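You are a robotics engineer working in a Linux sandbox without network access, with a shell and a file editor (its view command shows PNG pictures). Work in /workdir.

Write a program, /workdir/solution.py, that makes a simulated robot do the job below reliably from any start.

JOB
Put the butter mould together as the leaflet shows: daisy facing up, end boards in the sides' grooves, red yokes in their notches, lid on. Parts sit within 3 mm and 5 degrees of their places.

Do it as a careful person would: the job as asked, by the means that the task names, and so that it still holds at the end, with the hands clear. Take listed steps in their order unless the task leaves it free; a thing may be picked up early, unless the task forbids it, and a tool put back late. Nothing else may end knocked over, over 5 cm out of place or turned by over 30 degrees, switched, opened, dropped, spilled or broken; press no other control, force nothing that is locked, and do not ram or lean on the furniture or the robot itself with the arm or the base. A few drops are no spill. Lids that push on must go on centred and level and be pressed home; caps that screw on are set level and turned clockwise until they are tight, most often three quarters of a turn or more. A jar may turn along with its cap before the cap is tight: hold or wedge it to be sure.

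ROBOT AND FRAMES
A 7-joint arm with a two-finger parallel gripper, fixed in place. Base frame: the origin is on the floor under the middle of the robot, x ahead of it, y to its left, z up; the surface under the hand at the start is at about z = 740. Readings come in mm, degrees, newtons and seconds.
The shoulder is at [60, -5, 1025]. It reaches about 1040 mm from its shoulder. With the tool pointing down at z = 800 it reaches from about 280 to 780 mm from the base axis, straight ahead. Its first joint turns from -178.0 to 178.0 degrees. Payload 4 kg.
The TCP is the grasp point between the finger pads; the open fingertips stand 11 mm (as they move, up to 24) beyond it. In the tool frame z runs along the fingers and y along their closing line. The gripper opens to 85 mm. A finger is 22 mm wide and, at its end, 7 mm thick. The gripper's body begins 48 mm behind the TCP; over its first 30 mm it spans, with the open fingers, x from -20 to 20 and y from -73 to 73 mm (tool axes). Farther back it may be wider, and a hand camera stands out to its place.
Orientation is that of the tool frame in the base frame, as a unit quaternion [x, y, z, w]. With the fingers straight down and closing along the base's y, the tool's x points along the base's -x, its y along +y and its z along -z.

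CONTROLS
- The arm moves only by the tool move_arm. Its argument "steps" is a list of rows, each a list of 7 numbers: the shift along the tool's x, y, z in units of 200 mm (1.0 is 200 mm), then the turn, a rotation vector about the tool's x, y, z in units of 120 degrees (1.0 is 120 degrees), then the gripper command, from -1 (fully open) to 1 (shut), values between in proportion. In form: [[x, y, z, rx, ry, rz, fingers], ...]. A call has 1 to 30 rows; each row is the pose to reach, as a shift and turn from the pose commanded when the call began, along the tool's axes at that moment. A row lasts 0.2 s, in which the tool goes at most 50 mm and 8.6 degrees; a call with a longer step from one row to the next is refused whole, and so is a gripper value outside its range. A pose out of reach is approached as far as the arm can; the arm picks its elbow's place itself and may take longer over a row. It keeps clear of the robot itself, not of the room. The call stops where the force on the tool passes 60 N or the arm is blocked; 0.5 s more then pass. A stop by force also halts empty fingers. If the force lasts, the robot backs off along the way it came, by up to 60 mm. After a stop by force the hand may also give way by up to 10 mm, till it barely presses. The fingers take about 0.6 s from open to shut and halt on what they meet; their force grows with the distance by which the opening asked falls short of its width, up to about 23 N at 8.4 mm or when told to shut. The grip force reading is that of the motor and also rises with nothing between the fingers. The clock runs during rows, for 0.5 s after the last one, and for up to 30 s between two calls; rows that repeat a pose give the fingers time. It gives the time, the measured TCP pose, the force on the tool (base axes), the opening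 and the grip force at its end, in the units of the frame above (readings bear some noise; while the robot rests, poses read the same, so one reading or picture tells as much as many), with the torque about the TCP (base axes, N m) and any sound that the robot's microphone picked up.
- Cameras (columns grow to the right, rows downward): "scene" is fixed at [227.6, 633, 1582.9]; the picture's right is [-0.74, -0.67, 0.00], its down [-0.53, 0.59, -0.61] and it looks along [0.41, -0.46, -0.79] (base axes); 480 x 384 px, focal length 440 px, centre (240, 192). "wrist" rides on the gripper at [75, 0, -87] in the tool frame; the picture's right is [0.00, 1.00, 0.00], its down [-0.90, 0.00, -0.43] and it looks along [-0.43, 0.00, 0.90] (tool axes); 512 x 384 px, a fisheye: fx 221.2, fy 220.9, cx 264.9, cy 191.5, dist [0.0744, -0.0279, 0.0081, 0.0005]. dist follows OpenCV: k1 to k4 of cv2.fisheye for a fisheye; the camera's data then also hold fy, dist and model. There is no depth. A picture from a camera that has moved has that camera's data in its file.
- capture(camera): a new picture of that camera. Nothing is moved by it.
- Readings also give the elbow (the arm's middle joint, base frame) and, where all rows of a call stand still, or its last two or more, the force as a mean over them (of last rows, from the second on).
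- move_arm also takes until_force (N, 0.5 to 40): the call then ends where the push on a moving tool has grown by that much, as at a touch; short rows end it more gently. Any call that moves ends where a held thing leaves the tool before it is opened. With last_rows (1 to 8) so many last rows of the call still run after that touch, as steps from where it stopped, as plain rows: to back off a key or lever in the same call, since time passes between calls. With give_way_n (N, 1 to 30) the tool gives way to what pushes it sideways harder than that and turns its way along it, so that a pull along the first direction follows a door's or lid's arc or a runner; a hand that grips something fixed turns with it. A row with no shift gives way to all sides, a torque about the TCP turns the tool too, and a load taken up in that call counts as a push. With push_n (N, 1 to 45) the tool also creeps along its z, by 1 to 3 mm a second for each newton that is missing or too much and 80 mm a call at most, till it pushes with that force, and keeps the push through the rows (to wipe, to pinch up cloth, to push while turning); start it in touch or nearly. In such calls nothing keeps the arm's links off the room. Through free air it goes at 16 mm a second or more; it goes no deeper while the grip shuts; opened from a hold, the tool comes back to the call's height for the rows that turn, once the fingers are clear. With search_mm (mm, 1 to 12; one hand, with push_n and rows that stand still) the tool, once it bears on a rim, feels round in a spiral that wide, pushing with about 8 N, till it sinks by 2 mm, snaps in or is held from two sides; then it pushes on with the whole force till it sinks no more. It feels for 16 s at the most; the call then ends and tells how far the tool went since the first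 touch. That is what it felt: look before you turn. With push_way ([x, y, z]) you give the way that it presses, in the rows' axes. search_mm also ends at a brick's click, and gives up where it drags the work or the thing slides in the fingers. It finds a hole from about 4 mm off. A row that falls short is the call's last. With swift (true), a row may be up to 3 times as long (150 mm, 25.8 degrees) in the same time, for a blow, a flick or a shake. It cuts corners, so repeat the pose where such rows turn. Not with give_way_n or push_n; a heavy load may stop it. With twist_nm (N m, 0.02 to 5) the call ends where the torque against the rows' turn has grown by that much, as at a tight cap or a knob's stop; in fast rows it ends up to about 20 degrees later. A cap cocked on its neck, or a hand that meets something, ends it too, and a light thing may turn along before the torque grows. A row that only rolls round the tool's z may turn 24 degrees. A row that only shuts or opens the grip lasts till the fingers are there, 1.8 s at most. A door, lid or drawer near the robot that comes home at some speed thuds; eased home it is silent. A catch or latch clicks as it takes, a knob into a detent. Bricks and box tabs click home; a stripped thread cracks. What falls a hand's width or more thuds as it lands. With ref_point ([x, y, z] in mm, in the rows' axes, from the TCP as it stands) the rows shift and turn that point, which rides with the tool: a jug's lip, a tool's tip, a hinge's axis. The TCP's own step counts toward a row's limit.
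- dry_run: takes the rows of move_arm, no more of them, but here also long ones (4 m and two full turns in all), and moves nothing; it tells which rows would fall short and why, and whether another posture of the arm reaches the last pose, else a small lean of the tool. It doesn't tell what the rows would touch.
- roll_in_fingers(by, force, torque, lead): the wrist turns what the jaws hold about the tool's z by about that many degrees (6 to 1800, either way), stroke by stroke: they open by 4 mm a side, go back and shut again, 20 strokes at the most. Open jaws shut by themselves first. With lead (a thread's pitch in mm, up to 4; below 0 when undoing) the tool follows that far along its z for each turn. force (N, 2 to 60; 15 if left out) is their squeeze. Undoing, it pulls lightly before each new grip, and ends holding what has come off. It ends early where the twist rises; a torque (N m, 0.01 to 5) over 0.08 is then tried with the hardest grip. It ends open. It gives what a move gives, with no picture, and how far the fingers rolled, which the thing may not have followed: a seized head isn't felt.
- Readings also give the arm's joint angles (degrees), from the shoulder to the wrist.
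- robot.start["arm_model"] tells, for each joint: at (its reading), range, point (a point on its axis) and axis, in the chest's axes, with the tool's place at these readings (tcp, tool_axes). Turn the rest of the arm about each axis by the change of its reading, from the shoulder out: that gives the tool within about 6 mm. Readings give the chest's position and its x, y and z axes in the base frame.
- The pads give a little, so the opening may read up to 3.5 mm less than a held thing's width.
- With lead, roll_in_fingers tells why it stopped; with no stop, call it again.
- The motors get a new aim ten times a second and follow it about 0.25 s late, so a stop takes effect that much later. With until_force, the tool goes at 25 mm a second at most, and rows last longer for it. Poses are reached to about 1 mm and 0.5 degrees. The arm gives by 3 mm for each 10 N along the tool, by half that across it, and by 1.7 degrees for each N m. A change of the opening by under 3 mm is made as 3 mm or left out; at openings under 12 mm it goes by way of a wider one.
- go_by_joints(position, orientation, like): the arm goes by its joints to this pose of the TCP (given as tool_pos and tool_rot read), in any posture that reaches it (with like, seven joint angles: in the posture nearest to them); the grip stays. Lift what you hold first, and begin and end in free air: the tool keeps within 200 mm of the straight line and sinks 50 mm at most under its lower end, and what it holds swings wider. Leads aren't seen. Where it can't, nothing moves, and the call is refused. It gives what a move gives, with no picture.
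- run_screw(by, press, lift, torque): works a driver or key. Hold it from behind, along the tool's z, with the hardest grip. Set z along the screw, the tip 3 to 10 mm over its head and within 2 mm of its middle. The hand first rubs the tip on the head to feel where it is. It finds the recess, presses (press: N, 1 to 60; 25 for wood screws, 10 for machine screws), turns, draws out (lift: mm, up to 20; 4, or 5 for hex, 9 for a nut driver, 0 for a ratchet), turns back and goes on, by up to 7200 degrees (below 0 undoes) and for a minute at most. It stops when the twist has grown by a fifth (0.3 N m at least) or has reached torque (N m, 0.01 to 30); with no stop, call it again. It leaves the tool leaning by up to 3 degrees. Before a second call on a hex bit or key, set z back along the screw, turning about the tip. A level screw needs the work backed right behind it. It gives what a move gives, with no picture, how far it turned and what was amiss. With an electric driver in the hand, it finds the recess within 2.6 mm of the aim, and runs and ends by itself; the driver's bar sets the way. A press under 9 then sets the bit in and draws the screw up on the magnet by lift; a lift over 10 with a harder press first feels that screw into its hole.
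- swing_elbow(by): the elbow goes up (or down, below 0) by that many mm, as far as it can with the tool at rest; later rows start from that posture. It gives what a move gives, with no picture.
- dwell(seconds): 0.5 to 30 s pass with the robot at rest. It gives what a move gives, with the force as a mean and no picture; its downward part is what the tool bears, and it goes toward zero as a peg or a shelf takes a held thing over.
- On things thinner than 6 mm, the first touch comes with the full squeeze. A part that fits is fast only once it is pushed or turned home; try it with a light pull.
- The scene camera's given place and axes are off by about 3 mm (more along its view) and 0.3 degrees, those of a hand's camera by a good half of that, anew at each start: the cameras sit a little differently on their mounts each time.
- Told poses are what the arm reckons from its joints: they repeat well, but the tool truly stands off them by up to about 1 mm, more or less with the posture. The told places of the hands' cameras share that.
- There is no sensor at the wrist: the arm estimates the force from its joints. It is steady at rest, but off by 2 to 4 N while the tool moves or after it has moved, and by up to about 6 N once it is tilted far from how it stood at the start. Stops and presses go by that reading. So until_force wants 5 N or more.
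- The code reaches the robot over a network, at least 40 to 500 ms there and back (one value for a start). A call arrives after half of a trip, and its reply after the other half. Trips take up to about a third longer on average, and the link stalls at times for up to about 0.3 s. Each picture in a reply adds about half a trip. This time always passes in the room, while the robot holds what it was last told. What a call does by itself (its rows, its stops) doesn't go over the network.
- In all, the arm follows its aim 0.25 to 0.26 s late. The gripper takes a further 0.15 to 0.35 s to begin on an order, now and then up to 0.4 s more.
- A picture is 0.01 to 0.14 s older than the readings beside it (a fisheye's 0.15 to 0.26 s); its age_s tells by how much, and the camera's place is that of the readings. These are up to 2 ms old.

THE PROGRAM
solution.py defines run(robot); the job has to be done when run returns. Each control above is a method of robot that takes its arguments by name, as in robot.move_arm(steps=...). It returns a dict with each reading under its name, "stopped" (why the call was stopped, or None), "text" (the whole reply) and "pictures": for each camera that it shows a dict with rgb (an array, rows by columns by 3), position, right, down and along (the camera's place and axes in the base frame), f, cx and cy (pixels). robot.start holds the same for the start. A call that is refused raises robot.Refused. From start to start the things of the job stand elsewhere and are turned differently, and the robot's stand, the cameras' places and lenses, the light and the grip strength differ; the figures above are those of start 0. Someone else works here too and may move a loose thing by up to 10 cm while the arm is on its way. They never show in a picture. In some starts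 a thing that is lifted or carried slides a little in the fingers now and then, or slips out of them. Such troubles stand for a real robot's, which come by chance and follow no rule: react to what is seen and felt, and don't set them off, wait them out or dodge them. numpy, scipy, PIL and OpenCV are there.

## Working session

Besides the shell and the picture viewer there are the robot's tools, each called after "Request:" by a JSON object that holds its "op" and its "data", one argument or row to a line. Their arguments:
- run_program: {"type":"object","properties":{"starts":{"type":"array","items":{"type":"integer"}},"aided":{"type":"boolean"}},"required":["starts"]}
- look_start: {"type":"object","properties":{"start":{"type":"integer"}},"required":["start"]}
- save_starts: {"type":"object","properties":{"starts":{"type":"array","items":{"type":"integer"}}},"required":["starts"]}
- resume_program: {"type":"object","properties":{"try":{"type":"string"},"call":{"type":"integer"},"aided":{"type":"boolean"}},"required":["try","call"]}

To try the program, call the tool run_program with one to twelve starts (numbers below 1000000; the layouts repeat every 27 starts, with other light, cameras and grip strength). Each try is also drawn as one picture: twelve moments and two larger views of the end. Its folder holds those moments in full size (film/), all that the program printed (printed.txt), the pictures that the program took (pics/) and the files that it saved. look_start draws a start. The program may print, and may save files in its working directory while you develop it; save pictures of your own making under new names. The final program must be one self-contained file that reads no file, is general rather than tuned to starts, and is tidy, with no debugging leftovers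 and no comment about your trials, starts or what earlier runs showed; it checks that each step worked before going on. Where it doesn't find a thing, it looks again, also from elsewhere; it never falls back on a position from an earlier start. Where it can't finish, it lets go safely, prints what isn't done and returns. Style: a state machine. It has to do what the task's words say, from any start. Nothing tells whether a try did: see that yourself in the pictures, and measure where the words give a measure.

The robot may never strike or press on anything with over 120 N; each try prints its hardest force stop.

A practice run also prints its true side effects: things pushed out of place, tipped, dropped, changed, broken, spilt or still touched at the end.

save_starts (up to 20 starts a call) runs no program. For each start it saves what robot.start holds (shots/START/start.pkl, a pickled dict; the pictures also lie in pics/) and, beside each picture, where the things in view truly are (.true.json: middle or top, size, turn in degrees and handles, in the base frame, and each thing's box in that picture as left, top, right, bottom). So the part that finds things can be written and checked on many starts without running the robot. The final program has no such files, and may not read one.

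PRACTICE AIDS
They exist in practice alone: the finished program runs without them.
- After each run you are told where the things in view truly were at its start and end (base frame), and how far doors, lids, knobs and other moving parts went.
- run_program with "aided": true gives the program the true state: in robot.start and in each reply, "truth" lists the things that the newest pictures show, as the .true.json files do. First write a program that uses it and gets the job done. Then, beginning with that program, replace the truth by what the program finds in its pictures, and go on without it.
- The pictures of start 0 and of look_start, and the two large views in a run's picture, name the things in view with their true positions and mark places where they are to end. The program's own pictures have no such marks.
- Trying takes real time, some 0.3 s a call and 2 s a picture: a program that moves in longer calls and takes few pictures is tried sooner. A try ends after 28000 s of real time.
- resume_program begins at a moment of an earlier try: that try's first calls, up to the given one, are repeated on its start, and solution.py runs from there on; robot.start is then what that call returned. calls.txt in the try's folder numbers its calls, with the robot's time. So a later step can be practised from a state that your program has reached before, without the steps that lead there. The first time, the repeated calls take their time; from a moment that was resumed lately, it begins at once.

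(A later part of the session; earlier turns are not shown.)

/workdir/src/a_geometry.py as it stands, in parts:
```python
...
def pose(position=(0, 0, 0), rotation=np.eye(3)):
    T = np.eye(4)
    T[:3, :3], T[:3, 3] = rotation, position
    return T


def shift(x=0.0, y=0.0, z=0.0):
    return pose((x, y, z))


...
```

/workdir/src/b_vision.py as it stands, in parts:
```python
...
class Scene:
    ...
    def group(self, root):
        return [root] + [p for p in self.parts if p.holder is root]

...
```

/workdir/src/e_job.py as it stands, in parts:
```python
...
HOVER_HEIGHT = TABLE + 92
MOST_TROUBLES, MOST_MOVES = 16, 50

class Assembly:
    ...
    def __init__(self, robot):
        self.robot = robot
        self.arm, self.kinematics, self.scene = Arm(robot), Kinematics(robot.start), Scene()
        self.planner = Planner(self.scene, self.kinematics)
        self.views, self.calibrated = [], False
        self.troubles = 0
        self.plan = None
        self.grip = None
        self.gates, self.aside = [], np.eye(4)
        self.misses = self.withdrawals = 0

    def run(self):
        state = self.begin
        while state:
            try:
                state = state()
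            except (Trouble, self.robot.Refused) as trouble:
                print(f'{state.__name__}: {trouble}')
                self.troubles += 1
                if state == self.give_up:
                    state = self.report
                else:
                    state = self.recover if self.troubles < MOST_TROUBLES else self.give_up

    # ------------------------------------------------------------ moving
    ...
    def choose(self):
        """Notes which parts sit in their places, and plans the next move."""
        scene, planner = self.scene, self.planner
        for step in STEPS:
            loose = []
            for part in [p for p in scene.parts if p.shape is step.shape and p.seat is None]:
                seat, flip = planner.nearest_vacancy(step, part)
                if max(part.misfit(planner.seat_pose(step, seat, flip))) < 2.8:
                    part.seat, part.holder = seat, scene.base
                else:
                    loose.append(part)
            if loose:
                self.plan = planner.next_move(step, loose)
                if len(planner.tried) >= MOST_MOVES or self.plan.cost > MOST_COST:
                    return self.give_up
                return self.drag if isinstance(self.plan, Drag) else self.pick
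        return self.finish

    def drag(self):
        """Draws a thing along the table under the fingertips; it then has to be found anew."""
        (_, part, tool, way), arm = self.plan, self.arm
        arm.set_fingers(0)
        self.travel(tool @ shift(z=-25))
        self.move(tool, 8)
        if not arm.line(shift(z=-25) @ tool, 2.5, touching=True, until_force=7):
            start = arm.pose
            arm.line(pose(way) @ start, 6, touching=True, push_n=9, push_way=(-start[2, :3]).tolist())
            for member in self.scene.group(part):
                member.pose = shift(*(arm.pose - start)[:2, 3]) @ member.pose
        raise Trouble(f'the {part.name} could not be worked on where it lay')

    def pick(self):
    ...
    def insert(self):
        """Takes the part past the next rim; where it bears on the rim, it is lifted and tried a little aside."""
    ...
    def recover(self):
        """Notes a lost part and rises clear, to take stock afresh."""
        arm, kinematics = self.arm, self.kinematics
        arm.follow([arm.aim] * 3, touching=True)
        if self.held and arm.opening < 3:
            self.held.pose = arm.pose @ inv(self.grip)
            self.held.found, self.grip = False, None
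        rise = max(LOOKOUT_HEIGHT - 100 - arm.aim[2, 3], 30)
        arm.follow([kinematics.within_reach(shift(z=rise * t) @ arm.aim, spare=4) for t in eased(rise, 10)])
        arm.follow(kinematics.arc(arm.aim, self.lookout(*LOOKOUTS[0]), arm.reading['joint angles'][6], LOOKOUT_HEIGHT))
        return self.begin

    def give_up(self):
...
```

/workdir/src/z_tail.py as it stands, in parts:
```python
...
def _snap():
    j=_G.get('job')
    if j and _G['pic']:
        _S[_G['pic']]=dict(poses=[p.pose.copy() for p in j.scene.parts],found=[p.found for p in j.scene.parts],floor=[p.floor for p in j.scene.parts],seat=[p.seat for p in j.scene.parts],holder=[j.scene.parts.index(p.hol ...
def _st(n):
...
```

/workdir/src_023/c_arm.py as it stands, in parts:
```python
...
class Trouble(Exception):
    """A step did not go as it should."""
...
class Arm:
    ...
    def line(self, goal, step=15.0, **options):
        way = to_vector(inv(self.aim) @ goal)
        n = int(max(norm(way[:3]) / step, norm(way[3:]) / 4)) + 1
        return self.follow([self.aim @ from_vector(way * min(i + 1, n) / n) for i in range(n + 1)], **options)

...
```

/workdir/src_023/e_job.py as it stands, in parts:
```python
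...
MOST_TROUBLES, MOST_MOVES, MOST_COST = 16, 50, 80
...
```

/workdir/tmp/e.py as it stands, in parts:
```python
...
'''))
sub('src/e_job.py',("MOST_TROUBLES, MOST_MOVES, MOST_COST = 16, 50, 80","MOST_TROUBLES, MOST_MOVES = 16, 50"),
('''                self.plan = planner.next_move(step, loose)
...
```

```bash
cd /workdir && sed -i 's/plan=j.plan and (j.scene/plan=isinstance(j.plan,Plan) and (j.scene/' src/z_tail.py && ./build.sh final && wc solution.py && cat src/c_arm.py && cat mkresume && cat ev | head -50
```

```text
 1686 10141 84183 solution.py
# ---------------------------------------------------------------- the arm

class Trouble(Exception):
    """A step did not go as it should."""


class Kinematics:
    """The arm with its elbow up, as the start's arm model describes it."""

    def __init__(self, start):
        model = start['arm_model']
        points = np.array(model['point'])
        self.shoulder = np.array(start['chest position']) + [points[0, 0], points[0, 1], points[1, 2]]
        self.upper, self.fore = norm(points[3] - points[1]), norm(points[5] - points[3])
        self.hand = norm(np.array(model['tcp']) - points[5])

    def to_wrist(self, tool):
        return tool[:3, 3] - self.hand * tool[:3, 2] - self.shoulder

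    def spare(self, tool):
        """How much farther the arm could stretch."""
        return self.upper + self.fore - norm(self.to_wrist(tool))

    def joints(self, tool):
        wrist, a, b = self.to_wrist(tool), self.upper, self.fore
        bend = np.arccos(np.clip((wrist @ wrist - a * a - b * b) / (2 * a * b), -1, 1))
        lean = np.arccos(unit(wrist)[2]) - np.arctan2(b * np.sin(bend), a + b * np.cos(bend))
        out, across, up = turn('z', heading(wrist))[:3, :3].T
        forearm = out * np.sin(lean + bend) + up * np.cos(lean + bend)
        hinge = unit(np.cross(forearm, tool[:3, 2]))
        return np.array([heading(wrist), np.degrees(lean), 0, np.degrees(bend), angle_about(-forearm, across, hinge),
                         angle_about(hinge, forearm, tool[:3, 2]), angle_about(-tool[:3, 2], -hinge, tool[:3, 1])])

    def strain(self, tool):
        """A cost that rises as the joints near their limits, or the wrist comes straight."""
        q = np.abs(self.joints(tool))
        beyond = np.r_[(q[3:] - [128, 100, 100, 115]) / [6, 25, 7, 25], (20 - q[5]) / 18]
        return float((np.maximum(beyond, 0) ** 3).sum())

    def within_reach(self, tool, pivot=None, axis=None, most=60.0, spare=10.0):
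        """The pose leant about the pivot by just as much as the arm needs to reach it."""
        pivot = tool[:3, 3] if pivot is None else pivot
        inward = unit(np.cross(self.to_wrist(tool), [0, 0, 1]))
        axis = inward if axis is None else axis * np.sign(axis @ inward)
        leant, angle = tool, 0.0
        while self.spare(leant) < spare - 0.1 and angle < most:
            angle = min(most, angle + max(np.degrees((spare - self.spare(leant)) / self.hand), 0.05))
            leant = turn_about(pivot, axis * angle) @ tool
        return leant

    def arc(self, start, goal, roll_now, height, bow=0.0, plumb=False):
        """Poses that rise to the height, swing round the shoulder and come down, within the wrist's range.

        Half way, the tool comes nearer to the shoulder by bow, and with plumb it points straight down.
        """
        def describe(tool):
            place = tool[:3, 3] - self.shoulder
            yaw = heading(tool[:3, 1]) - 90
            tilt = to_vector(turn('z', -yaw) @ tool @ DOWN)[3:]
            return np.r_[heading(place), norm(place[:2]), tool[2, 3], yaw - heading(place), tilt]

        a, b = describe(start), describe(goal)
        roll = self.joints(goal)[6] - roll_now
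        b[3] = a[3] + roll + wrap(b[3] - a[3] - roll)
        over_a, over_b = a.copy(), b.copy()
        over_a[2], over_b[2] = max(a[2], height), max(b[2], height)
        way = over_b - over_a
        length = norm([np.radians(way[0]) * max(a[1], b[1]), abs(way[1]) + 2 * bow, way[2]])
        tilting = 2 * (norm(a[4:]) + norm(b[4:])) if plumb else norm(way[4:])
        rows = int(max(length / 28, np.hypot(way[0] + way[3], tilting) / 5)) + 2
        states = [a + (over_a - a) * t for t in eased(over_a[2] - a[2], 20)]
        for t in eased(rows, 1):
            state = over_a + way * t
            states.append(state - np.sin(np.pi * t) * np.r_[0, bow, 0, 0, plumb * state[4:]])
        states += [over_b + (b - over_b) * t for t in eased(over_b[2] - b[2], 20)]
        spare = min(10.0, self.spare(start), self.spare(goal))
        foot = shift(*self.shoulder[:2])
        return [self.within_reach(foot @ turn('z', s[0]) @ shift(s[1], 0, s[2]) @ turn('z', s[3])
                                  @ from_vector([0, 0, 0, *s[4:]]) @ DOWN, spare=spare) for s in states]


def eased(length, step):
    """Fractions of a way of that length, about a step apart, which start and end gently."""
    n = int(np.ceil(length / step))
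    return (1 - np.cos(np.pi * np.arange(1, n + 1) / max(n, 1))) / 2


class Arm:
    """Sends poses to the robot and keeps account of the pose that it was last told."""

    def __init__(self, robot):
        self.robot, self.reading = robot, robot.start
        self.aim, self.fingers = self.pose, -1.0

    @property
    def pose(self):
        return pose(self.reading['tool_pos'], Rotation.from_quat(self.reading['tool_rot']).as_matrix())

    @property
    def opening(self):
        return float(np.clip(self.reading['gripper_width'], 0, 85))

    def follow(self, poses, touching=False, **options):
        """Goes through the poses; tells whether the robot went all the way."""
        rows, last = [], self.aim
        for goal in poses:
            step = to_vector(inv(last) @ goal)
            n = int(max(norm(step[:3]) / 48, norm(step[3:]) / 8.2)) + 1
            rows += [last @ from_vector(step * (i + 1) / n) for i in range(n)]
            last = goal
        while rows:
            steps = np.array([to_vector(inv(self.aim) @ row) for row in rows[:30]])
            n = int(np.cumprod(norm(steps[:, 3:], axis=1) < 170).sum())
            scaled = np.c_[steps[:n, :3] / 200, steps[:n, 3:] / 120, np.full(n, self.fingers)]
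            self.reading = self.robot.move_arm(steps=scaled.tolist(), **options)
            self.aim, rows = rows[n - 1], rows[n:]
            error = to_vector(inv(self.aim) @ self.pose)
            if self.reading['stopped'] or norm(error[:3]) > (12 if touching else 4) or norm(error[3:]) > 3:
                self.aim = self.pose
                return False
            if not touching:
                self.aim = self.aim @ from_vector(0.3 * error)
        return True

    def line(self, goal, step=15.0, **options):
        way = to_vector(inv(self.aim) @ goal)
        n = int(max(norm(way[:3]) / step, norm(way[3:]) / 4)) + 1
        return self.follow([self.aim @ from_vector(way * min(i + 1, n) / n) for i in range(n + 1)], **options)

    def set_fingers(self, opening):
        self.fingers = float(np.clip(1 - opening / 42.5, -1, 1))
        self.follow([self.aim], touching=True)

    def take_posture(self, goal, joints):
        self.reading = self.robot.go_by_joints(position=goal[:3, 3].tolist(), like=joints.tolist(),
                                               orientation=Rotation.from_matrix(goal[:3, :3]).as_quat().tolist())
        self.aim = goal if gap(goal, self.pose)[0] < 2 else self.pose


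#!/usr/bin/env python3
# ./mkresume RUN N : build a dev solution that starts (state recover) from the program state at picture N
import sys,pickle,glob,os
S=pickle.load(open(glob.glob(f'/workdir/runs/{sys.argv[1]}')[0]+'/snaps.pkl','rb'))[int(sys.argv[2])]
P=[(T.tolist(),bool(f or h is not None),None if fl is None else float(fl),s,h) for T,f,fl,s,h in zip(S['poses'],S['found'],S['floor'],S['seat'],S['holder'])]
open('/workdir/hook_x.py','w').write(f'''def HOOK(j):
    sc=j.scene; sc.mount=np.array({S['mount'].tolist()}); j.calibrated=True; j.troubles=MOST_TROUBLES-6; j.arm.fingers=1.0
    for p,(T,f,fl,s,h) in zip(sc.parts,{P}): p.pose,p.found,p.floor,p.seat,p.holder=np.array(T),f,fl,s,None if h is None else sc.parts[h]
''')
os.system('/workdir/build.sh hook_x.py')
#!/usr/bin/env python3
import sys,glob,re
for d in sorted(sum((glob.glob(f'/workdir/runs/{a}*') for a in sys.argv[1:] or [max(glob.glob('/workdir/runs/*')).split('/')[-1][:3]]),[])):
    out=[]; name=''; slid=0; worst=0
    for l in open(d+'/log.txt').read().split('\n'):
        l=re.sub(' +',' ',l).strip().replace('[ ','['); w=l.split(' ')
        if len(w)<3: continue
        vec=lambda k=0:[float(x) for x in re.findall(r'\[([^\]]*)\]',l)[k].replace(',',' ').split()]
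        if w[1]=='PLAN':
            name=w[2]+('P' if '91, 0' in l else ''); slid=0; c=float(w[w.index('cost')+1])
            if c>4: out.append(f'{name}{"TIP" if "TIP" in l else "DRAG" if "DRAG" in l else ""}:c{c:.0f}@{w[0]}')
        if w[1]=='STATE' and w[2] in('withdraw','set_down','give_up'): out.append(w[2]+'@'+w[0])
        if w[1]=='held' and abs(vec()[2]-slid)>1.2: slid=vec()[2]; out.append(f'{name}:slid{slid}@{w[0]}')
        if w[1]=='SINK' and w[3]=='False': out.append(f'{name[0]}m@{w[0]}')
        if w[1]=='HUNT' or w[1]=='belied' and 'True' in l: out.append(' '.join(w[1:5]))
        if w[1]=='MISFIT': worst=max(worst,*vec())
        if w[1]=='PRINT': out.append('"'+' '.join(w[2:])[:70].replace('The butter mould is assembled.','OK').replace(' has slipped out of the fingers',' OUT')+'"@'+w[0])
    print(d.split('/')[-1],' '.join(out)[:450],'worst',worst)
```

Request:
{"op": "run_program", "data": {
  "starts": [100,101,102,103]
}}

```text
start 100: the program ran to its end; ended at 409 s after 227 calls; force stops 0; side effects: none; picture: runs/027_start100/film.png
truly, at the start (base frame, mm): mould base middle [645.0, 180.0, 756.0], turned 28.0 degrees; daisy plate middle [407.0, 5.0, 747.0], turned 29.0 degrees; grooved side middle [605.0, 519.0, 776.0], turned -105.0 degrees; end board middle [709.0, -30.0, 771.0], turned -51.0 degrees; locking yoke middle [419.0, 164.0, 761.0], turned 94.0 degrees; grooved side middle [663.0, 503.0, 776.0], turned -105.0 degrees; end board middle [752.0, 4.0, 771.0], turned -51.0 degrees; locking yoke middle [474.0, 400.0, 761.0], turned 25.0 degrees; mould lid middle [706.0, -200.0, 764.0], turned -66.0 degrees; narrow drying stand middle [730.0, -13.0, 748.0], turned -51.0 degrees
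truly, at the end (base frame, mm): mould base middle [645.0, 180.0, 756.0], turned 28.0 degrees; grooved side middle [630.0, 211.0, 786.0], turned -152.0 degrees; end board middle [595.0, 154.0, 789.0], turned -62.0 degrees; locking yoke middle [715.0, 217.0, 805.0], turned -62.0 degrees; grooved side middle [662.0, 151.0, 786.0], turned 28.0 degrees; locking yoke middle [577.0, 145.0, 805.0], turned -62.0 degrees; mould lid middle [646.0, 181.0, 828.0], turned 28.0 degrees; narrow drying stand middle [730.0, -13.0, 748.0], turned -51.0 degrees
The butter mould is assembled.

start 101: the program ran to its end; ended at 582 s after 263 calls; force stops 0; side effects: none; picture: runs/027_start101/film.png
truly, at the start (base frame, mm): mould base middle [698.0, 185.0, 756.0], turned -167.0 degrees; daisy plate middle [474.0, 204.0, 747.0], turned -85.0 degrees; grooved side middle [689.0, 414.0, 776.0], turned -91.0 degrees; end board middle [699.0, 5.0, 771.0], turned -94.0 degrees; locking yoke middle [492.0, 333.0, 761.0], turned 115.0 degrees; grooved side middle [749.0, 413.0, 776.0], turned -91.0 degrees; end board middle [754.0, 1.0, 771.0], turned -94.0 degrees; locking yoke middle [538.0, 469.0, 761.0], turned 47.0 degrees; mould lid middle [449.0, -94.0, 764.0], turned 25.0 degrees; wide drying stand middle [719.0, 413.0, 748.0], turned -91.0 degrees
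truly, at the end (base frame, mm): mould base middle [699.0, 185.0, 756.0], turned -167.0 degrees; grooved side middle [706.0, 152.0, 786.0], turned 13.0 degrees; locking yoke middle [775.0, 202.0, 805.0], turned -77.0 degrees; grooved side middle [692.0, 218.0, 786.0], turned -167.0 degrees; end board middle [642.0, 171.0, 789.0], turned 103.0 degrees; locking yoke middle [623.0, 167.0, 805.0], turned -78.0 degrees; mould lid middle [699.0, 185.0, 828.0], turned 13.0 degrees; narrow drying stand middle [727.0, 3.0, 748.0], turned -94.0 degrees
pick: the daisy plate is not where it was
The butter mould is assembled.

start 102: the program ran to its end; ended at 731 s after 369 calls; force stops 0; side effects: none; picture: runs/027_start102/film.png
truly, at the start (base frame, mm): mould base middle [712.0, 38.0, 756.0], turned 130.0 degrees; daisy plate middle [458.0, 115.0, 747.0], turned 14.0 degrees; grooved side middle [626.0, 335.0, 776.0], turned -89.0 degrees; end board middle [639.0, -165.0, 771.0], turned -99.0 degrees; locking yoke middle [432.0, 350.0, 761.0], turned 173.0 degrees; grooved side middle [686.0, 336.0, 776.0], turned -89.0 degrees; end board middle [693.0, -173.0, 771.0], turned -99.0 degrees; locking yoke middle [508.0, 227.0, 761.0], turned 156.0 degrees; mould lid middle [763.0, -384.0, 764.0], turned 152.0 degrees; narrow drying stand middle [666.0, -169.0, 748.0], turned -99.0 degrees
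truly, at the end (base frame, mm): mould base middle [712.0, 38.0, 756.0], turned 130.0 degrees; grooved side middle [686.0, 15.0, 786.0], turned -50.0 degrees; locking yoke middle [763.0, -23.0, 805.0], turned -140.0 degrees; grooved side middle [739.0, 59.0, 786.0], turned 130.0 degrees; end board middle [674.0, 81.0, 790.0], turned -140.0 degrees; locking yoke middle [662.0, 97.0, 805.0], turned -140.0 degrees; mould lid middle [714.0, 38.0, 828.0], turned 130.0 degrees; narrow drying stand middle [666.0, -169.0, 748.0], turned -99.0 degrees
set_down: the side has slipped out of the fingers
carry: the lid has slipped out of the fingers
The butter mould is assembled.

start 103: the program ran to its end; ended at 408 s after 234 calls; force stops 0; side effects: none; picture: runs/027_start103/film.png
truly, at the start (base frame, mm): mould base middle [685.0, 178.0, 756.0], turned 3.0 degrees; daisy plate middle [511.0, -5.0, 747.0], turned -106.0 degrees; grooved side middle [704.0, 401.0, 776.0], turned -53.0 degrees; end board middle [624.0, 26.0, 771.0], turned -116.0 degrees; locking yoke middle [337.0, 237.0, 761.0], turned 96.0 degrees; grooved side middle [752.0, 438.0, 776.0], turned -53.0 degrees; end board middle [674.0, 1.0, 771.0], turned -116.0 degrees; locking yoke middle [442.0, 151.0, 761.0], turned 121.0 degrees; mould lid middle [729.0, -243.0, 764.0], turned -26.0 degrees; narrow drying stand middle [649.0, 13.0, 748.0], turned -116.0 degrees
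truly, at the end (base frame, mm): mould base middle [685.0, 178.0, 756.0], turned 3.0 degrees; grooved side middle [686.0, 145.0, 786.0], turned 3.0 degrees; end board middle [627.0, 177.0, 789.0], turned 92.0 degrees; locking yoke middle [607.0, 175.0, 805.0], turned -88.0 degrees; grooved side middle [684.0, 212.0, 786.0], turned -178.0 degrees; locking yoke middle [763.0, 182.0, 805.0], turned -88.0 degrees; mould lid middle [685.0, 178.0, 828.0], turned 3.0 degrees; narrow drying stand middle [649.0, 13.0, 748.0], turned -116.0 degrees
The butter mould is assembled.
```

View /workdir/runs/027_start102/film.png

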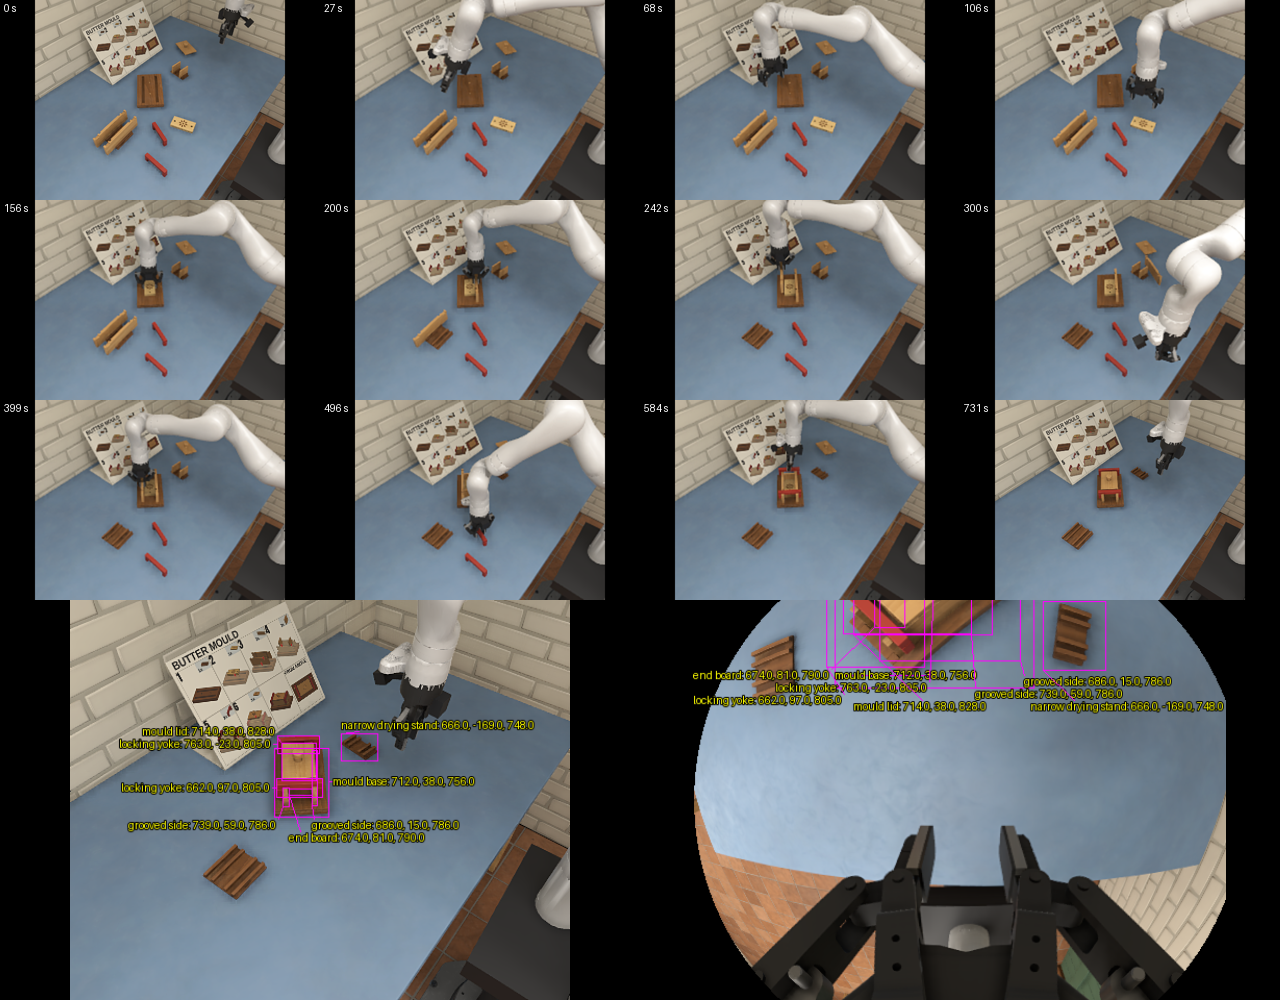

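```bash
cd /workdir && cp solution.py final_027.py && ./mkresume 025_start8 88
```

```text
(no output)
```

Request:
{"op": "resume_program", "data": {
  "try": "025_start8",
  "call": 85,
  "aided": true
}}

```text
start 8: the program ran to its end; ended at 826 s after 198 calls; force stops 0; side effects: none; picture: runs/028_start8/film.png
truly, at the start (base frame, mm): mould base middle [526.0, -24.0, 756.0], turned -88.0 degrees; daisy plate middle [585.0, -209.0, 747.0], turned 113.0 degrees; grooved side middle [732.0, 182.0, 776.0], turned -88.0 degrees; end board middle [716.0, -193.0, 771.0], turned -61.0 degrees; locking yoke middle [461.0, 133.0, 761.0], turned -12.0 degrees; grooved side middle [791.0, 184.0, 776.0], turned -88.0 degrees; end board middle [764.0, -166.0, 771.0], turned -61.0 degrees; locking yoke middle [583.0, 172.0, 761.0], turned 95.0 degrees; mould lid middle [753.0, -29.0, 764.0], turned 113.0 degrees
truly, at the end (base frame, mm): mould base middle [526.0, -24.0, 756.0], turned -88.0 degrees; daisy plate middle [527.0, -23.0, 771.0], turned -88.0 degrees; grooved side middle [493.0, -26.0, 786.0], turned -88.0 degrees; end board middle [716.0, -193.0, 771.0], turned -61.0 degrees; locking yoke middle [461.0, 133.0, 761.0], turned -12.0 degrees; grooved side middle [804.0, 4.0, 746.0], turned -79.0 degrees; end board middle [764.0, -166.0, 771.0], turned -61.0 degrees; locking yoke middle [583.0, 172.0, 761.0], turned 95.0 degrees; mould lid middle [717.0, 50.0, 764.0], turned 112.0 degrees; narrow drying stand middle [740.0, -179.0, 748.0], turned -61.0 degrees; wide drying stand middle [760.0, 186.0, 748.0], turned -93.0 degrees
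drag: the side could not be worked on where it lay
drag: the side could not be worked on where it lay
drag: the side could not be worked on where it lay
drag: the side could not be worked on where it lay
drag: the side could not be worked on where it lay
drag: the side could not be worked on where it lay
give_up: the arm stopped short (None)
Not in place: side, end board, end board, yoke, yoke, lid
```

```bash
cd /workdir && grep -n -E "PLAN|STATE drag|HUNT|PRINT" runs/028_start8/log.txt | cut -c1-220; awk '/STATE drag/{c=9} c-->0' runs/028_start8/log.txt | cut -c1-200 | tr -s ' ' | head -60
```

```text
53: 29   HUNT side True 0.9 None [828.2 188.5 755.6] up [-0.  -0.9 -0.3] ERR [-0.5 -0.6 -0. ] tilt 109 est 108.8
59: 29 PLAN side DRAG [828.2 188.5 755.6] [-13.9 -78.8   0. ] [799.  183.6 801. ] [ 0.2  0.  -1. ] cost 23.21
60: 29 STATE drag cpu 52
66: 34 PRINT drag: the side could not be worked on where it lay
111: 66   HUNT side True 0.89 None [835.5 150.5 753.5] up [-0.  -1.  -0.2] ERR [-0.5  0.6 -0.3] tilt 106 est 103.8
117: 66 PLAN side DRAG [835.5 150.5 753.5] [ -6.9 -39.4   0. ] [805.6 146.2 796.6] [ 0.2  0.  -1. ] cost 22.85
118: 66 STATE drag cpu 92
125: 72 PRINT drag: the side could not be worked on where it lay
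178:104   HUNT side True 0.94 740.0 [840.6 138.8 746. ] up [ 0. -1.  0.] ERR [ 0.2 -0.  -0.4] tilt 90 est 90.0
184:104 PLAN side DRAG [840.6 138.8 746. ] [ -6.9 -39.4   0. ] [838.2 141.8 783.2] [ 0.3  0.  -1. ] cost 21.68
185:104 STATE drag cpu 140
192:110 PRINT drag: the side could not be worked on where it lay
227:134 PLAN side DRAG [834.6 100.6 746.5] [ -0. -40.   0.] [833.2 103.9 783.9] [ 0.2  0.  -1. ] cost 21.29
228:134 STATE drag cpu 163
234:139 PRINT drag: the side could not be worked on where it lay
266:163 PLAN side DRAG [835.   61.8 746.2] [ -0. -40.   0.] [833.7  65.5 783.7] [ 0.2  0.  -1. ] cost 21.12
267:163 STATE drag cpu 184
273:168 PRINT drag: the side could not be worked on where it lay
305:192 PLAN side DRAG [835.4  22.  746.1] [-34.6 -20.    0. ] [834.3  26.1 783.7] [ 0.2  0.  -1. ] cost 16.12
306:192 STATE drag cpu 204
312:197 PRINT drag: the side could not be worked on where it lay
316:198 PRINT give_up: the arm stopped short (None)
317:198 PRINT Not in place: side, end board, end board, yoke, yoke, lid
 29 STATE drag cpu 52
 30 . move 1 308.3 [683.6, 102.4, 929.7] F [0.4, -1.1, -1.1] w 0.0 q [ 0 52 -24 50 19 81 94] 
 31 . move 18 312.8 [794.5, 182.9, 825.0] F [1.2, -0.7, 0.6] w 0.0 q [ 12 69 -10 30 11 71 28] 
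 32 . move 5 314.6 [799.1, 182.9, 801.7] F [0.5, -0.6, -0.5] w 0.0 q [ 12 71 -10 30 10 69 28] 
 33 . move 12 317.0 [799.6, 183.4, 792.6] F [0.2, -0.6, 0.3] w 0.0 q [ 12 72 -10 30 10 68 28] stopped in row 8: the force on the tool changed by as much as was asked; the commanded pose now li
 34 . move 15 320.9 [785.5, 105.2, 765.4] F [1.7, 0.5, 2.0] w 0.0 q [ 4 67 -11 46 11 57 33] 
 34 PRINT drag: the side could not be worked on where it lay
 34 STATE recover cpu 52
 35 . move 3 322.3 [785.5, 105.2, 765.4] F [1.6, 0.6, 2.0] w 0.0 q [ 4 67 -11 46 11 57 32] 
 66 STATE drag cpu 92
 67 . move 1 426.5 [709.2, 48.7, 929.9] F [1.2, 0.5, -0.3] w 0.0 q [ -2 55 -20 42 16 84 97] 
 68 . move 30 433.6 [786.7, 127.4, 860.5] F [1.3, -2.6, -1.4] w 0.0 q [ 8 68 -1 26 -4 80 -64] 
 69 . move 14 437.2 [801.3, 145.6, 821.1] F [0.9, 0.1, -0.4] w 0.0 q [ 12 69 6 30 -6 71 -99] 
 70 . move 5 439.1 [806.0, 146.2, 797.0] F [0.6, -0.1, -1.3] w 0.0 q [ 12 71 6 30 -6 70 -99] 
 71 . move 12 442.0 [805.7, 146.1, 782.1] F [-0.2, -0.5, 1.2] w 0.0 q [ 12 72 6 30 -6 68 -99] stopped in row 10: the force on the tool changed by as much as was asked; the commanded pose now 
 72 . move 8 444.4 [798.6, 106.0, 768.2] F [0.9, -0.1, 1.5] w 0.0 q [ 9 70 6 38 -7 62 -95] 
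 72 PRINT drag: the side could not be worked on where it lay
 72 STATE recover cpu 92
104 STATE drag cpu 140
105 . move 1 553.2 [723.6, 49.8, 930.1] F [1.2, -1.2, -1.2] w 0.0 q [ 0 58 -16 36 13 88 99] 
106 . move 30 560.1 [814.3, 123.5, 860.8] F [-0.3, -0.8, -0.8] w 0.0 q [ 6 69 -2 23 -7 78 -62] 
107 . move 14 563.7 [831.6, 140.6, 807.2] F [1.5, -0.8, 0.0] w 0.0 q [ 11 69 4 33 -5 62 -98] 
108 . move 5 565.5 [838.6, 141.7, 783.1] F [0.9, -1.2, -0.3] w 0.0 q [ 11 72 5 30 -5 62 -98] 
109 . move 11 567.7 [838.8, 141.9, 776.4] F [2.1, -1.6, 1.1] w 0.0 q [ 11 73 5 31 -5 61 -99] stopped in row 6: the force on the tool changed by as much as was asked; the commanded pose now li
110 . move 8 570.1 [834.6, 104.6, 776.1] F [2.3, 1.8, 9.2] w 0.0 q [ 8 70 4 39 -5 55 -95] 
110 PRINT drag: the side could not be worked on where it lay
110 STATE recover cpu 140
134 STATE drag cpu 163
135 . move 1 643.7 [556.9, 50.6, 999.4] F [1.4, -1.8, 0.8] w 0.0 q [ -9 12 -18 111 9 28 -8] 
136 . move 25 649.6 [827.1, 103.3, 808.2] F [1.2, -1.1, -1.5] w 0.0 q [ 9 69 6 33 -6 65 -96] 
137 . move 5 651.5 [833.4, 103.7, 783.6] F [1.5, -1.3, 1.2] w 0.0 q [ 9 72 6 30 -6 64 -96] 
138 . move 11 653.8 [833.8, 104.0, 776.1] F [0.5, -1.5, 1.5] w 0.0 q [ 9 72 6 32 -6 62 -96] stopped in row 7: the force on the tool changed by as much as was asked; the commanded pose now li
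139 . move 8 656.3 [836.0, 68.1, 776.0] F [1.7, 2.3, 8.1] w 0.0 q [ 6 72 5 34 -6 61 -92] 
139 PRINT drag: the side could not be worked on where it lay
139 STATE recover cpu 163
140 . move 3 657.8 [835.9, 67.6, 776.0] F [1.8, 3.6, 7.4] w 0.0 q [ 6 72 5 34 -6 61 -92] 
163 STATE drag cpu 184
164 . move 1 728.1 [558.8, 29.7, 1000.1] F [1.8, -0.7, 0.8] w 0.0 q [-10 12 -16 111 9 28 -8] 
165 . move 24 733.8 [828.5, 64.5, 807.7] F [1.3, -0.3, 0.7] w 0.0 q [ 6 69 6 33 -6 65 -93] 
166 . move 5 735.6 [833.7, 65.8, 784.0] F [1.4, -1.8, -0.4] w 0.0 q [ 6 72 6 31 -6 64 -93] 
167 . move 12 738.0 [834.3, 65.8, 776.1] F [1.8, -0.8, 0.7] w 0.0 q [ 6 73 6 31 -6 64 -93] stopped in row 8: the force on the tool changed by as much as was asked; the commanded pose now lie
168 . move 8 740.5 [836.4, 29.3, 775.9] F [1.4, 4.6, 9.0] w 0.0 q [ 3 72 5 32 -6 62 -90] 
168 PRINT drag: the side could not be worked on where it lay
168 STATE recover cpu 184
169 . move 3 742.0 [836.4, 29.2, 775.9] F [1.4, 4.6, 8.8] w 0.0 q [ 3 72 5 32 -6 62 -90] 
192 STATE drag cpu 204
193 . move 1 810.6 [559.0, -24.9, 999.3] F [2.2, -1.3, 1.8] w 0.0 q [-15 12 -14 111 8 27 -8] 
194 . move 16 814.7 [828.9, 25.4, 807.7] F [1.5, -0.8, -0.1] w 0.0 q [ -3 71 -20 31 21 67 37] 
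195 . move 5 816.5 [834.2, 26.1, 783.5] F [0.2, -1.2, -0.1] w 0.0 q [ -2 74 -20 29 21 66 37] 
196 . move 11 818.6 [834.4, 26.1, 777.5] F [2.1, -2.2, -0.2] w 0.0 q [ -2 74 -20 30 21 66 37] stopped in row 6: the force on the tool changed by as much as was asked; the commanded pose now li
197 . move 8 821.0 [804.1, 6.1, 777.1] F [4.9, -0.5, 8.5] w 0.0 q [ -6 67 -20 47 21 56 35] 
197 PRINT drag: the side could not be worked on where it lay
197 STATE give_up cpu 204
197 STATE finish cpu 204
```

View /workdir/runs/028_start8/film.png

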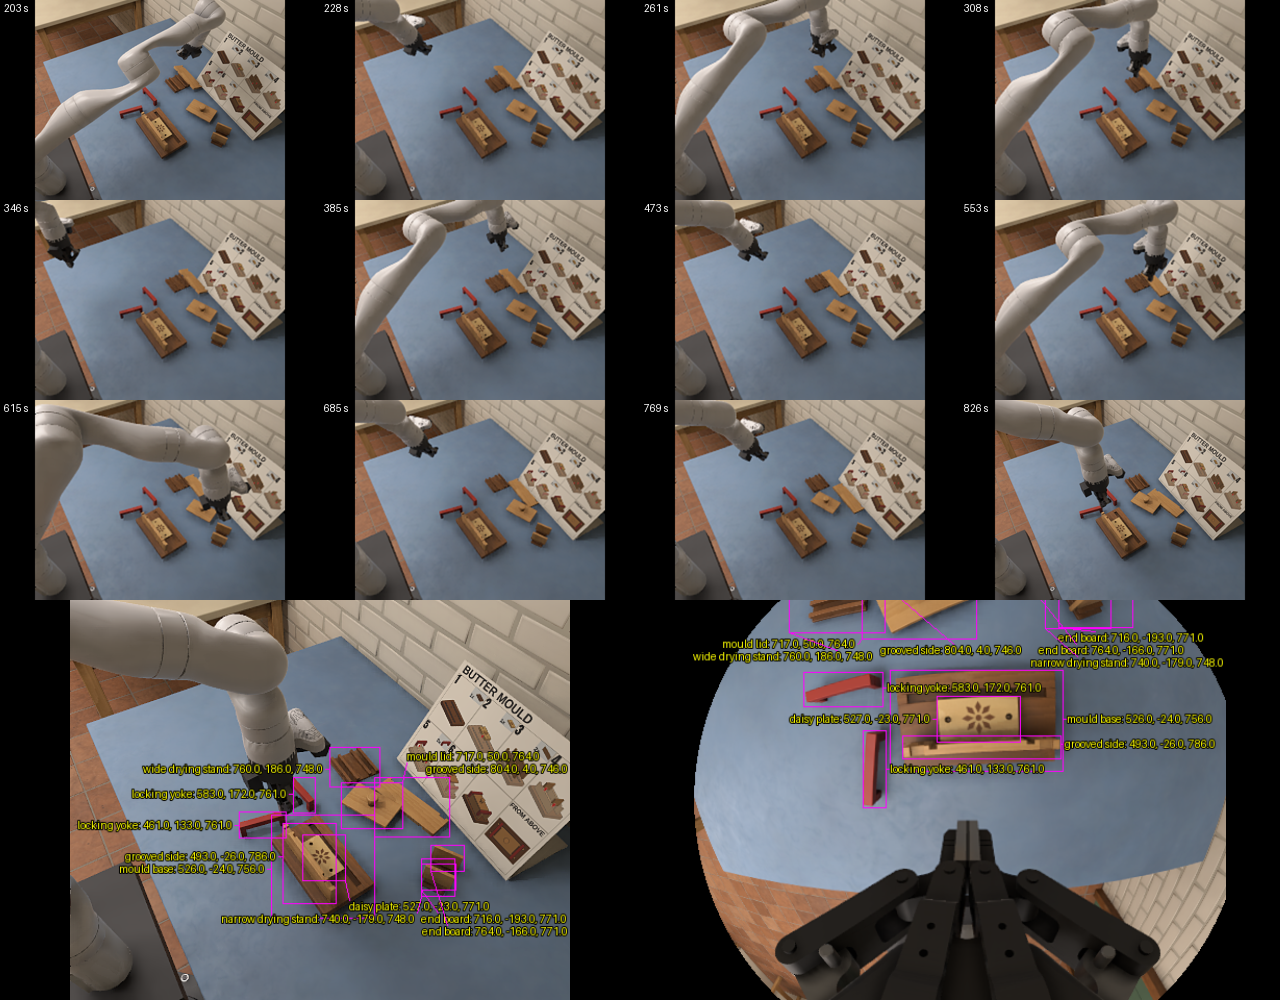

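```bash
cd /workdir && cat tmp/sub.py && python3 - <<'E'
import sys; sys.path.insert(0,'tmp')
p='src/e_job.py'; s=open(p).read()
def rep(a,b):
    global s
    assert s.count(a)==1,a
    s=s.replace(a,b)
rep("""                if state == self.give_up:
                    state = self.report
                else:
                    state = self.recover if self.troubles < MOST_TROUBLES else self.give_up
""","""                state = self.recover if self.troubles < MOST_TROUBLES + TRIES_TO_LET_GO else self.report
""")
rep("MOST_TROUBLES, MOST_MOVES = 16, 50","MOST_TROUBLES, MOST_MOVES, TRIES_TO_LET_GO = 16, 50, 3")
rep("        self.troubles = 0\n","        self.troubles = self.moves = 0\n")
rep("""                if len(planner.tried) >= MOST_MOVES or self.plan.cost > MOST_COST:
""","""                self.moves += 1
                if self.moves > MOST_MOVES or self.plan.cost > MOST_COST:
""")
rep("""        if not arm.line(shift(z=-25) @ tool, 2.5, touching=True, until_force=7):
            start = arm.pose
            arm.line(pose(way) @ start, 6, touching=True, push_n=9, push_way=(-start[2, :3]).tolist())
            for member in self.scene.group(part):
                member.pose = shift(*(arm.pose - start)[:2, 3]) @ member.pose
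        raise Trouble(f'the {part.name} could not be worked on where it lay')
""","""        if arm.line(shift(z=-25) @ tool, 2.5, touching=True, until_force=7):
            raise Trouble(f'the {part.name} is not under the fingers')
        start = arm.pose
        arm.line(pose(way) @ start, 6, touching=True, push_n=9, push_way=(-start[2, :3]).tolist())
        for member in self.scene.group(part):
            member.pose = shift(*(arm.pose - start)[:2, 3]) @ member.pose
        return self.recover
""")
rep("""LOOKOUT_HEIGHT))
        return self.begin
""","""LOOKOUT_HEIGHT))
        return self.begin if self.troubles < MOST_TROUBLES else self.give_up
""")
open(p,'w').write(s)
E
./mkresume 025_start8 88
```

```text
def sub(f,*pairs):
    f='/workdir/'+f; s=open(f).read()
    for a,b in pairs:
        assert s.count(a)==1,(f,a,s.count(a))
        s=s.replace(a,b)
    open(f,'w').write(s)
def between(f,a,b,new):
    f='/workdir/'+f; s=open(f).read(); assert s.count(a)==1,(a,s.count(a))
    i=s.index(a); j=s.index(b,i+len(a)) if b else len(s)
    open(f,'w').write(s[:i]+new+s[j:])
```

Request:
{"op": "resume_program", "data": {
  "try": "025_start8",
  "call": 85,
  "aided": true
}}

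```text
start 8: the program ran to its end; ended at 2096 s after 723 calls; force stops 1, the hardest at 60 N; side effects: none; picture: runs/029_start8/film.png
truly, at the start (base frame, mm): mould base middle [526.0, -24.0, 756.0], turned -88.0 degrees; daisy plate middle [585.0, -209.0, 747.0], turned 113.0 degrees; grooved side middle [732.0, 182.0, 776.0], turned -88.0 degrees; end board middle [716.0, -193.0, 771.0], turned -61.0 degrees; locking yoke middle [461.0, 133.0, 761.0], turned -12.0 degrees; grooved side middle [791.0, 184.0, 776.0], turned -88.0 degrees; end board middle [764.0, -166.0, 771.0], turned -61.0 degrees; locking yoke middle [583.0, 172.0, 761.0], turned 95.0 degrees; mould lid middle [753.0, -29.0, 764.0], turned 113.0 degrees
truly, at the end (base frame, mm): mould base middle [526.0, -24.0, 756.0], turned -88.0 degrees; grooved side middle [493.0, -26.0, 786.0], turned -88.0 degrees; end board middle [529.0, -82.0, 789.0], turned 3.0 degrees; locking yoke middle [524.0, 54.0, 805.0], turned 3.0 degrees; grooved side middle [561.0, -22.0, 786.0], turned 92.0 degrees; locking yoke middle [530.0, -102.0, 805.0], turned 3.0 degrees; mould lid middle [527.0, -24.0, 828.0], turned 92.0 degrees; narrow drying stand middle [740.0, -179.0, 748.0], turned -61.0 degrees; wide drying stand middle [741.0, 194.0, 748.0], turned -100.0 degrees
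pick: the arm stopped short (None)
pick: the lid is not where it was
The butter mould is assembled.
```

```bash
cd /workdir && grep -n -E "PLAN|HUNT|PRINT|passes|60 N" runs/029_start8/log.txt | tr -s ' ' | cut -c1-200
```

```text
45: 29 HUNT side True 0.89 None [828.1 188.5 755.8] up [-0. -0.9 -0.3] ERR [-0.5 -0.8 -0.1] tilt 109 est 109.0
51: 29 PLAN side DRAG [828.1 188.5 755.8] [-13.9 -78.8 0. ] [799. 183.6 801.2] [ 0.2 0. -1. ] cost 23.19
102: 66 HUNT side True 0.91 None [833.9 138.3 749.7] up [ 0. -1. -0.1] ERR [-0.3 -0.7 -0.2] tilt 96 est 95.8
108: 66 PLAN side DRAG [833.9 138.3 749.7] [ -0. -40. 0.] [832.2 141.5 786.6] [ 0.2 0. -1. ] cost 22.12
114: 71 . move 8 436.3 [834.3, 118.7, 777.6] F [2.6, -0.8, -0.7] w 0.0 q [ 7 72 -8 33 7 60 34] stopped in row 6: the force on the tool passed its limit at 60 N (the readings are from after the stop); 
149: 95 PLAN side DRAG [836.5 117.8 748. ] [ -6.9 -39.4 0. ] [834.9 121.1 784.9] [ 0.2 0. -1. ] cost 20.88
186:124 PLAN side DRAG [832.3 79.4 747.6] [ 0. 40. 0.] [831.4 83. 784.8] [ 0.2 0. -1. ] cost 21.51
227:153 PLAN side DRAG [833.4 117.4 747.5] [ -6.9 -39.4 0. ] [832.1 120.6 784.5] [ 0.2 0. -1. ] cost 20.68
264:182 PLAN side DRAG [826.7 79.4 747.5] [ 0. 40. 0.] [826.4 82.7 784.8] [ 0.2 0. -1. ] cost 21.19
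301:211 PLAN side DRAG [828.6 117.2 747.7] [ -0. -40. 0.] [827.8 120.3 784.8] [ 0.2 0. -1. ] cost 20.98
338:240 PLAN side DRAG [829.3 77.9 747.6] [-6.9 39.4 0. ] [828.8 81.3 784.9] [ 0.2 0. -1. ] cost 20.64
375:269 PLAN side DRAG [824.9 117.6 747.7] [ -0. -40. 0.] [824.3 120.8 784.9] [ 0.2 0. -1. ] cost 20.69
415:298 PLAN side DRAG [825.4 78.5 747.5] [-6.9 39.4 0. ] [825.3 81.8 784.8] [ 0.2 0. -1. ] cost 20.42
452:327 PLAN side DRAG [821.8 117.4 747.5] [ 6.9 -39.4 0. ] [821.5 120.5 784.8] [ 0.2 0. -1. ] cost 21.28
489:356 PLAN side DRAG [828.9 77.1 747.5] [-13.7 37.6 0. ] [828.5 80.5 784.8] [ 0.2 0. -1. ] cost 19.96
526:385 PLAN side DRAG [817.2 114.2 747.8] [ 0. 40. 0.] [817.4 117.3 785.2] [ 0.2 0. -1. ] cost 21.52
564:415 PLAN side DRAG [819.2 156. 747.6] [ -0. -40. 0.] [818.8 158.7 784.9] [ 0.2 0. -1. ] cost 20.33
601:444 PLAN side DRAG [819.9 115.2 747.8] [-6.9 39.4 0. ] [820. 118. 785.1] [ 0.2 0. -1. ] cost 20.85
639:474 PLAN side TIP [816.7 154.2 747.8] up [ 0. -1. -0.1] -> [1. 0. 0.] [ 510.9 -289.5 877.6] cost 39.6 w 60.0 d 13.5 tilts [45.1 45. ] [-45. 90. 88.] [-101. 33. -38.]
662:492 PLAN side TIP [ 529.6 -290.8 835.1] up [ 1. 0. -0.] -> [0. 0. 1.] [ 498.6 -305.5 802.8] cost 7.05 w 12.0 d 30.0 tilts [45. 45.] [ 64. 51. -132.] [-66. 51. -39.]
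685:510 PLAN side [ 527.5 -290. 769.9] (0, 34, 16, 180) cost 0.0 lean 0 x 0 open 28.0 roll 0.0 0.0 j7 60 -85
690:513 PRINT pick: the arm stopped short (None)
721:537 PLAN side [ 528.1 -290.6 770.4] (0, 34, 16, 180) cost 0.01 lean 0 x 0 open 28.0 roll 0.0 0.0 j7 -120 95
758:558 PLAN end board [ 716.3 -192.6 772.1] (58, 0, 24, 90) cost 0.0 lean 0 x 0 open 24.0 roll 0.0 0.0 j7 -44 13
802:582 PLAN end board [ 764.3 -165.5 772.1] (-58, 0, 24, 90) cost 0.1 lean 8 x -1 open 24.0 roll 0.0 0.0 j7 -52 -2
845:605 PLAN yoke [461.5 133.2 761.7] (-91, 0, 50, 90) cost 0.0 lean 0 x 0 open 32.0 roll 0.0 0.0 j7 -30 -5
881:625 PLAN yoke [523.7 66.7 811.1] (-78, 0, 44, 90) cost 0.0 lean 0 x 0 open 32.0 roll 0.0 0.0 j7 -5 -3
908:640 PLAN yoke [583.5 172.1 761.6] (91, 0, 50, 90) cost 0.0 lean 0 x 0 open 32.0 roll 0.0 0.0 j7 76 17
944:660 PLAN yoke [ 530. -114.4 811.4] (78, 0, 44, 90) cost 0.0 lean 0 x 0 open 32.0 roll 0.0 0.0 j7 16 15
971:675 PLAN lid [753.1 -29. 764.3] (0, 0, 64, 0) cost 0.0 lean 0 x 0 open 46.0 roll 0.0 0.0 j7 -65 -85
976:678 PRINT pick: the lid is not where it was
1008:702 PLAN lid [785. 52.8 764.4] (0, 0, 64, 0) cost 0.35 lean 8 x -1 open 46.0 roll 0.0 0.0 j7 -76 -98
1046:723 PRINT The butter mould is assembled.
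```

```bash
cd /workdir && sed -n '109,117p;676,694p' runs/029_start8/log.txt | tr -s ' ' | cut -c1-230
```

```text
 66 STATE drag cpu 81
 67 . move 1 425.5 [708.7, 48.1, 929.9] F [1.5, -2.1, 0.1] w 0.0 q [ -2 55 -19 42 16 84 97] 
 68 . move 18 430.1 [826.1, 140.0, 810.7] F [0.8, -0.7, 0.4] w 0.0 q [ 8 70 -7 32 8 64 32] 
 69 . move 5 432.0 [832.1, 142.0, 786.1] F [0.6, -1.0, 1.3] w 0.0 q [ 9 72 -7 30 8 63 32] 
 70 . move 11 434.3 [833.1, 142.0, 781.7] F [0.7, -1.5, 1.2] w 0.0 q [ 9 73 -7 30 8 62 32] stopped in row 7: the force on the tool changed by as much as was asked; the commanded pose now lies on the row's line, as far along as the
 71 . move 8 436.3 [834.3, 118.7, 777.6] F [2.6, -0.8, -0.7] w 0.0 q [ 7 72 -8 33 7 60 34] stopped in row 6: the force on the tool passed its limit at 60 N (the readings are from after the stop); the commanded pose is now the meas
 71 STATE recover cpu 81
 72 . move 3 437.8 [834.1, 118.4, 777.6] F [2.3, -1.0, -0.5] w 0.0 q [ 7 72 -7 33 7 60 34] 
 73 . move 13 441.3 [834.3, 119.7, 900.1] F [-0.1, -1.5, 0.2] w 0.0 q [ 7 68 -8 19 7 78 35] 
502 . move 5 1667.5 [498.2, -305.3, 832.5] F [2.1, -1.2, 0.4] w 12.0 q [ -98 84 -86 99 -122 -46 40] 
504 . move 5 1670.1 [498.8, -305.6, 817.2] F [1.0, -1.9, 0.1] w 12.0 q [ -98 85 -84 99 -121 -45 40] 
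505 . move 10 1672.9 [499.2, -305.7, 802.8] F [1.0, -1.2, 3.6] w 12.0 q [ -98 86 -83 99 -120 -44 40] 
506 . move 2 1674.2 [499.1, -305.9, 802.8] F [2.5, -1.6, 1.0] w 12.0 q [ -98 86 -83 99 -120 -44 40] 
507 . move 1 1675.8 [499.1, -305.7, 803.3] F [1.9, -1.4, -0.1] w 13.1 q [ -97 86 -83 99 -120 -44 40] 
508 . move 1 1677.2 [499.1, -305.7, 803.2] F [1.9, -1.3, -0.2] w 19.2 q [ -97 86 -83 99 -120 -44 40] 
509 . move 8 1679.7 [467.7, -322.6, 838.7] F [3.1, -1.7, -0.6] w 19.2 q [-102 85 -88 99 -123 -50 43] 
510 rest side 1 0.96 [ 527.6 -290. 739.9] -151.75
510 STATE choose cpu 379
510 PLAN side [ 527.5 -290. 769.9] (0, 34, 16, 180) cost 0.0 lean 0 x 0 open 28.0 roll 0.0 0.0 j7 60 -85
510 STATE pick cpu 379
511 . move 1 1681.9 [467.8, -322.5, 838.6] F [3.2, -1.7, -0.6] w 28.5 q [-102 85 -88 99 -123 -50 43] 
512 . move 30 1688.8 [518.9, -295.1, 853.5] F [1.3, -1.8, -1.9] w 28.5 q [ -61 74 -86 72 -108 -98 170] 
513 . move 12 1690.9 [521.9, -292.0, 852.8] F [1.3, -0.7, 0.0] w 28.5 q [ -59 89 -113 76 -85 -116 175] 
513 PRINT pick: the arm stopped short (None)
513 STATE recover cpu 379
514 . move 3 1692.3 [521.9, -291.9, 852.7] F [1.1, -0.7, 0.0] w 28.5 q [ -59 89 -113 76 -85 -116 175] 
515 . move 5 1694.3 [520.9, -290.4, 899.3] F [1.4, -1.4, -1.6] w 28.5 q [ -59 84 -114 74 -89 -118 176] 
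516 . move 16 1695.6 [521.0, -290.1, 906.2] F [1.9, -1.4, -2.1] w 28.5 q [ -58 83 -114 73 -90 -118 176] 
```

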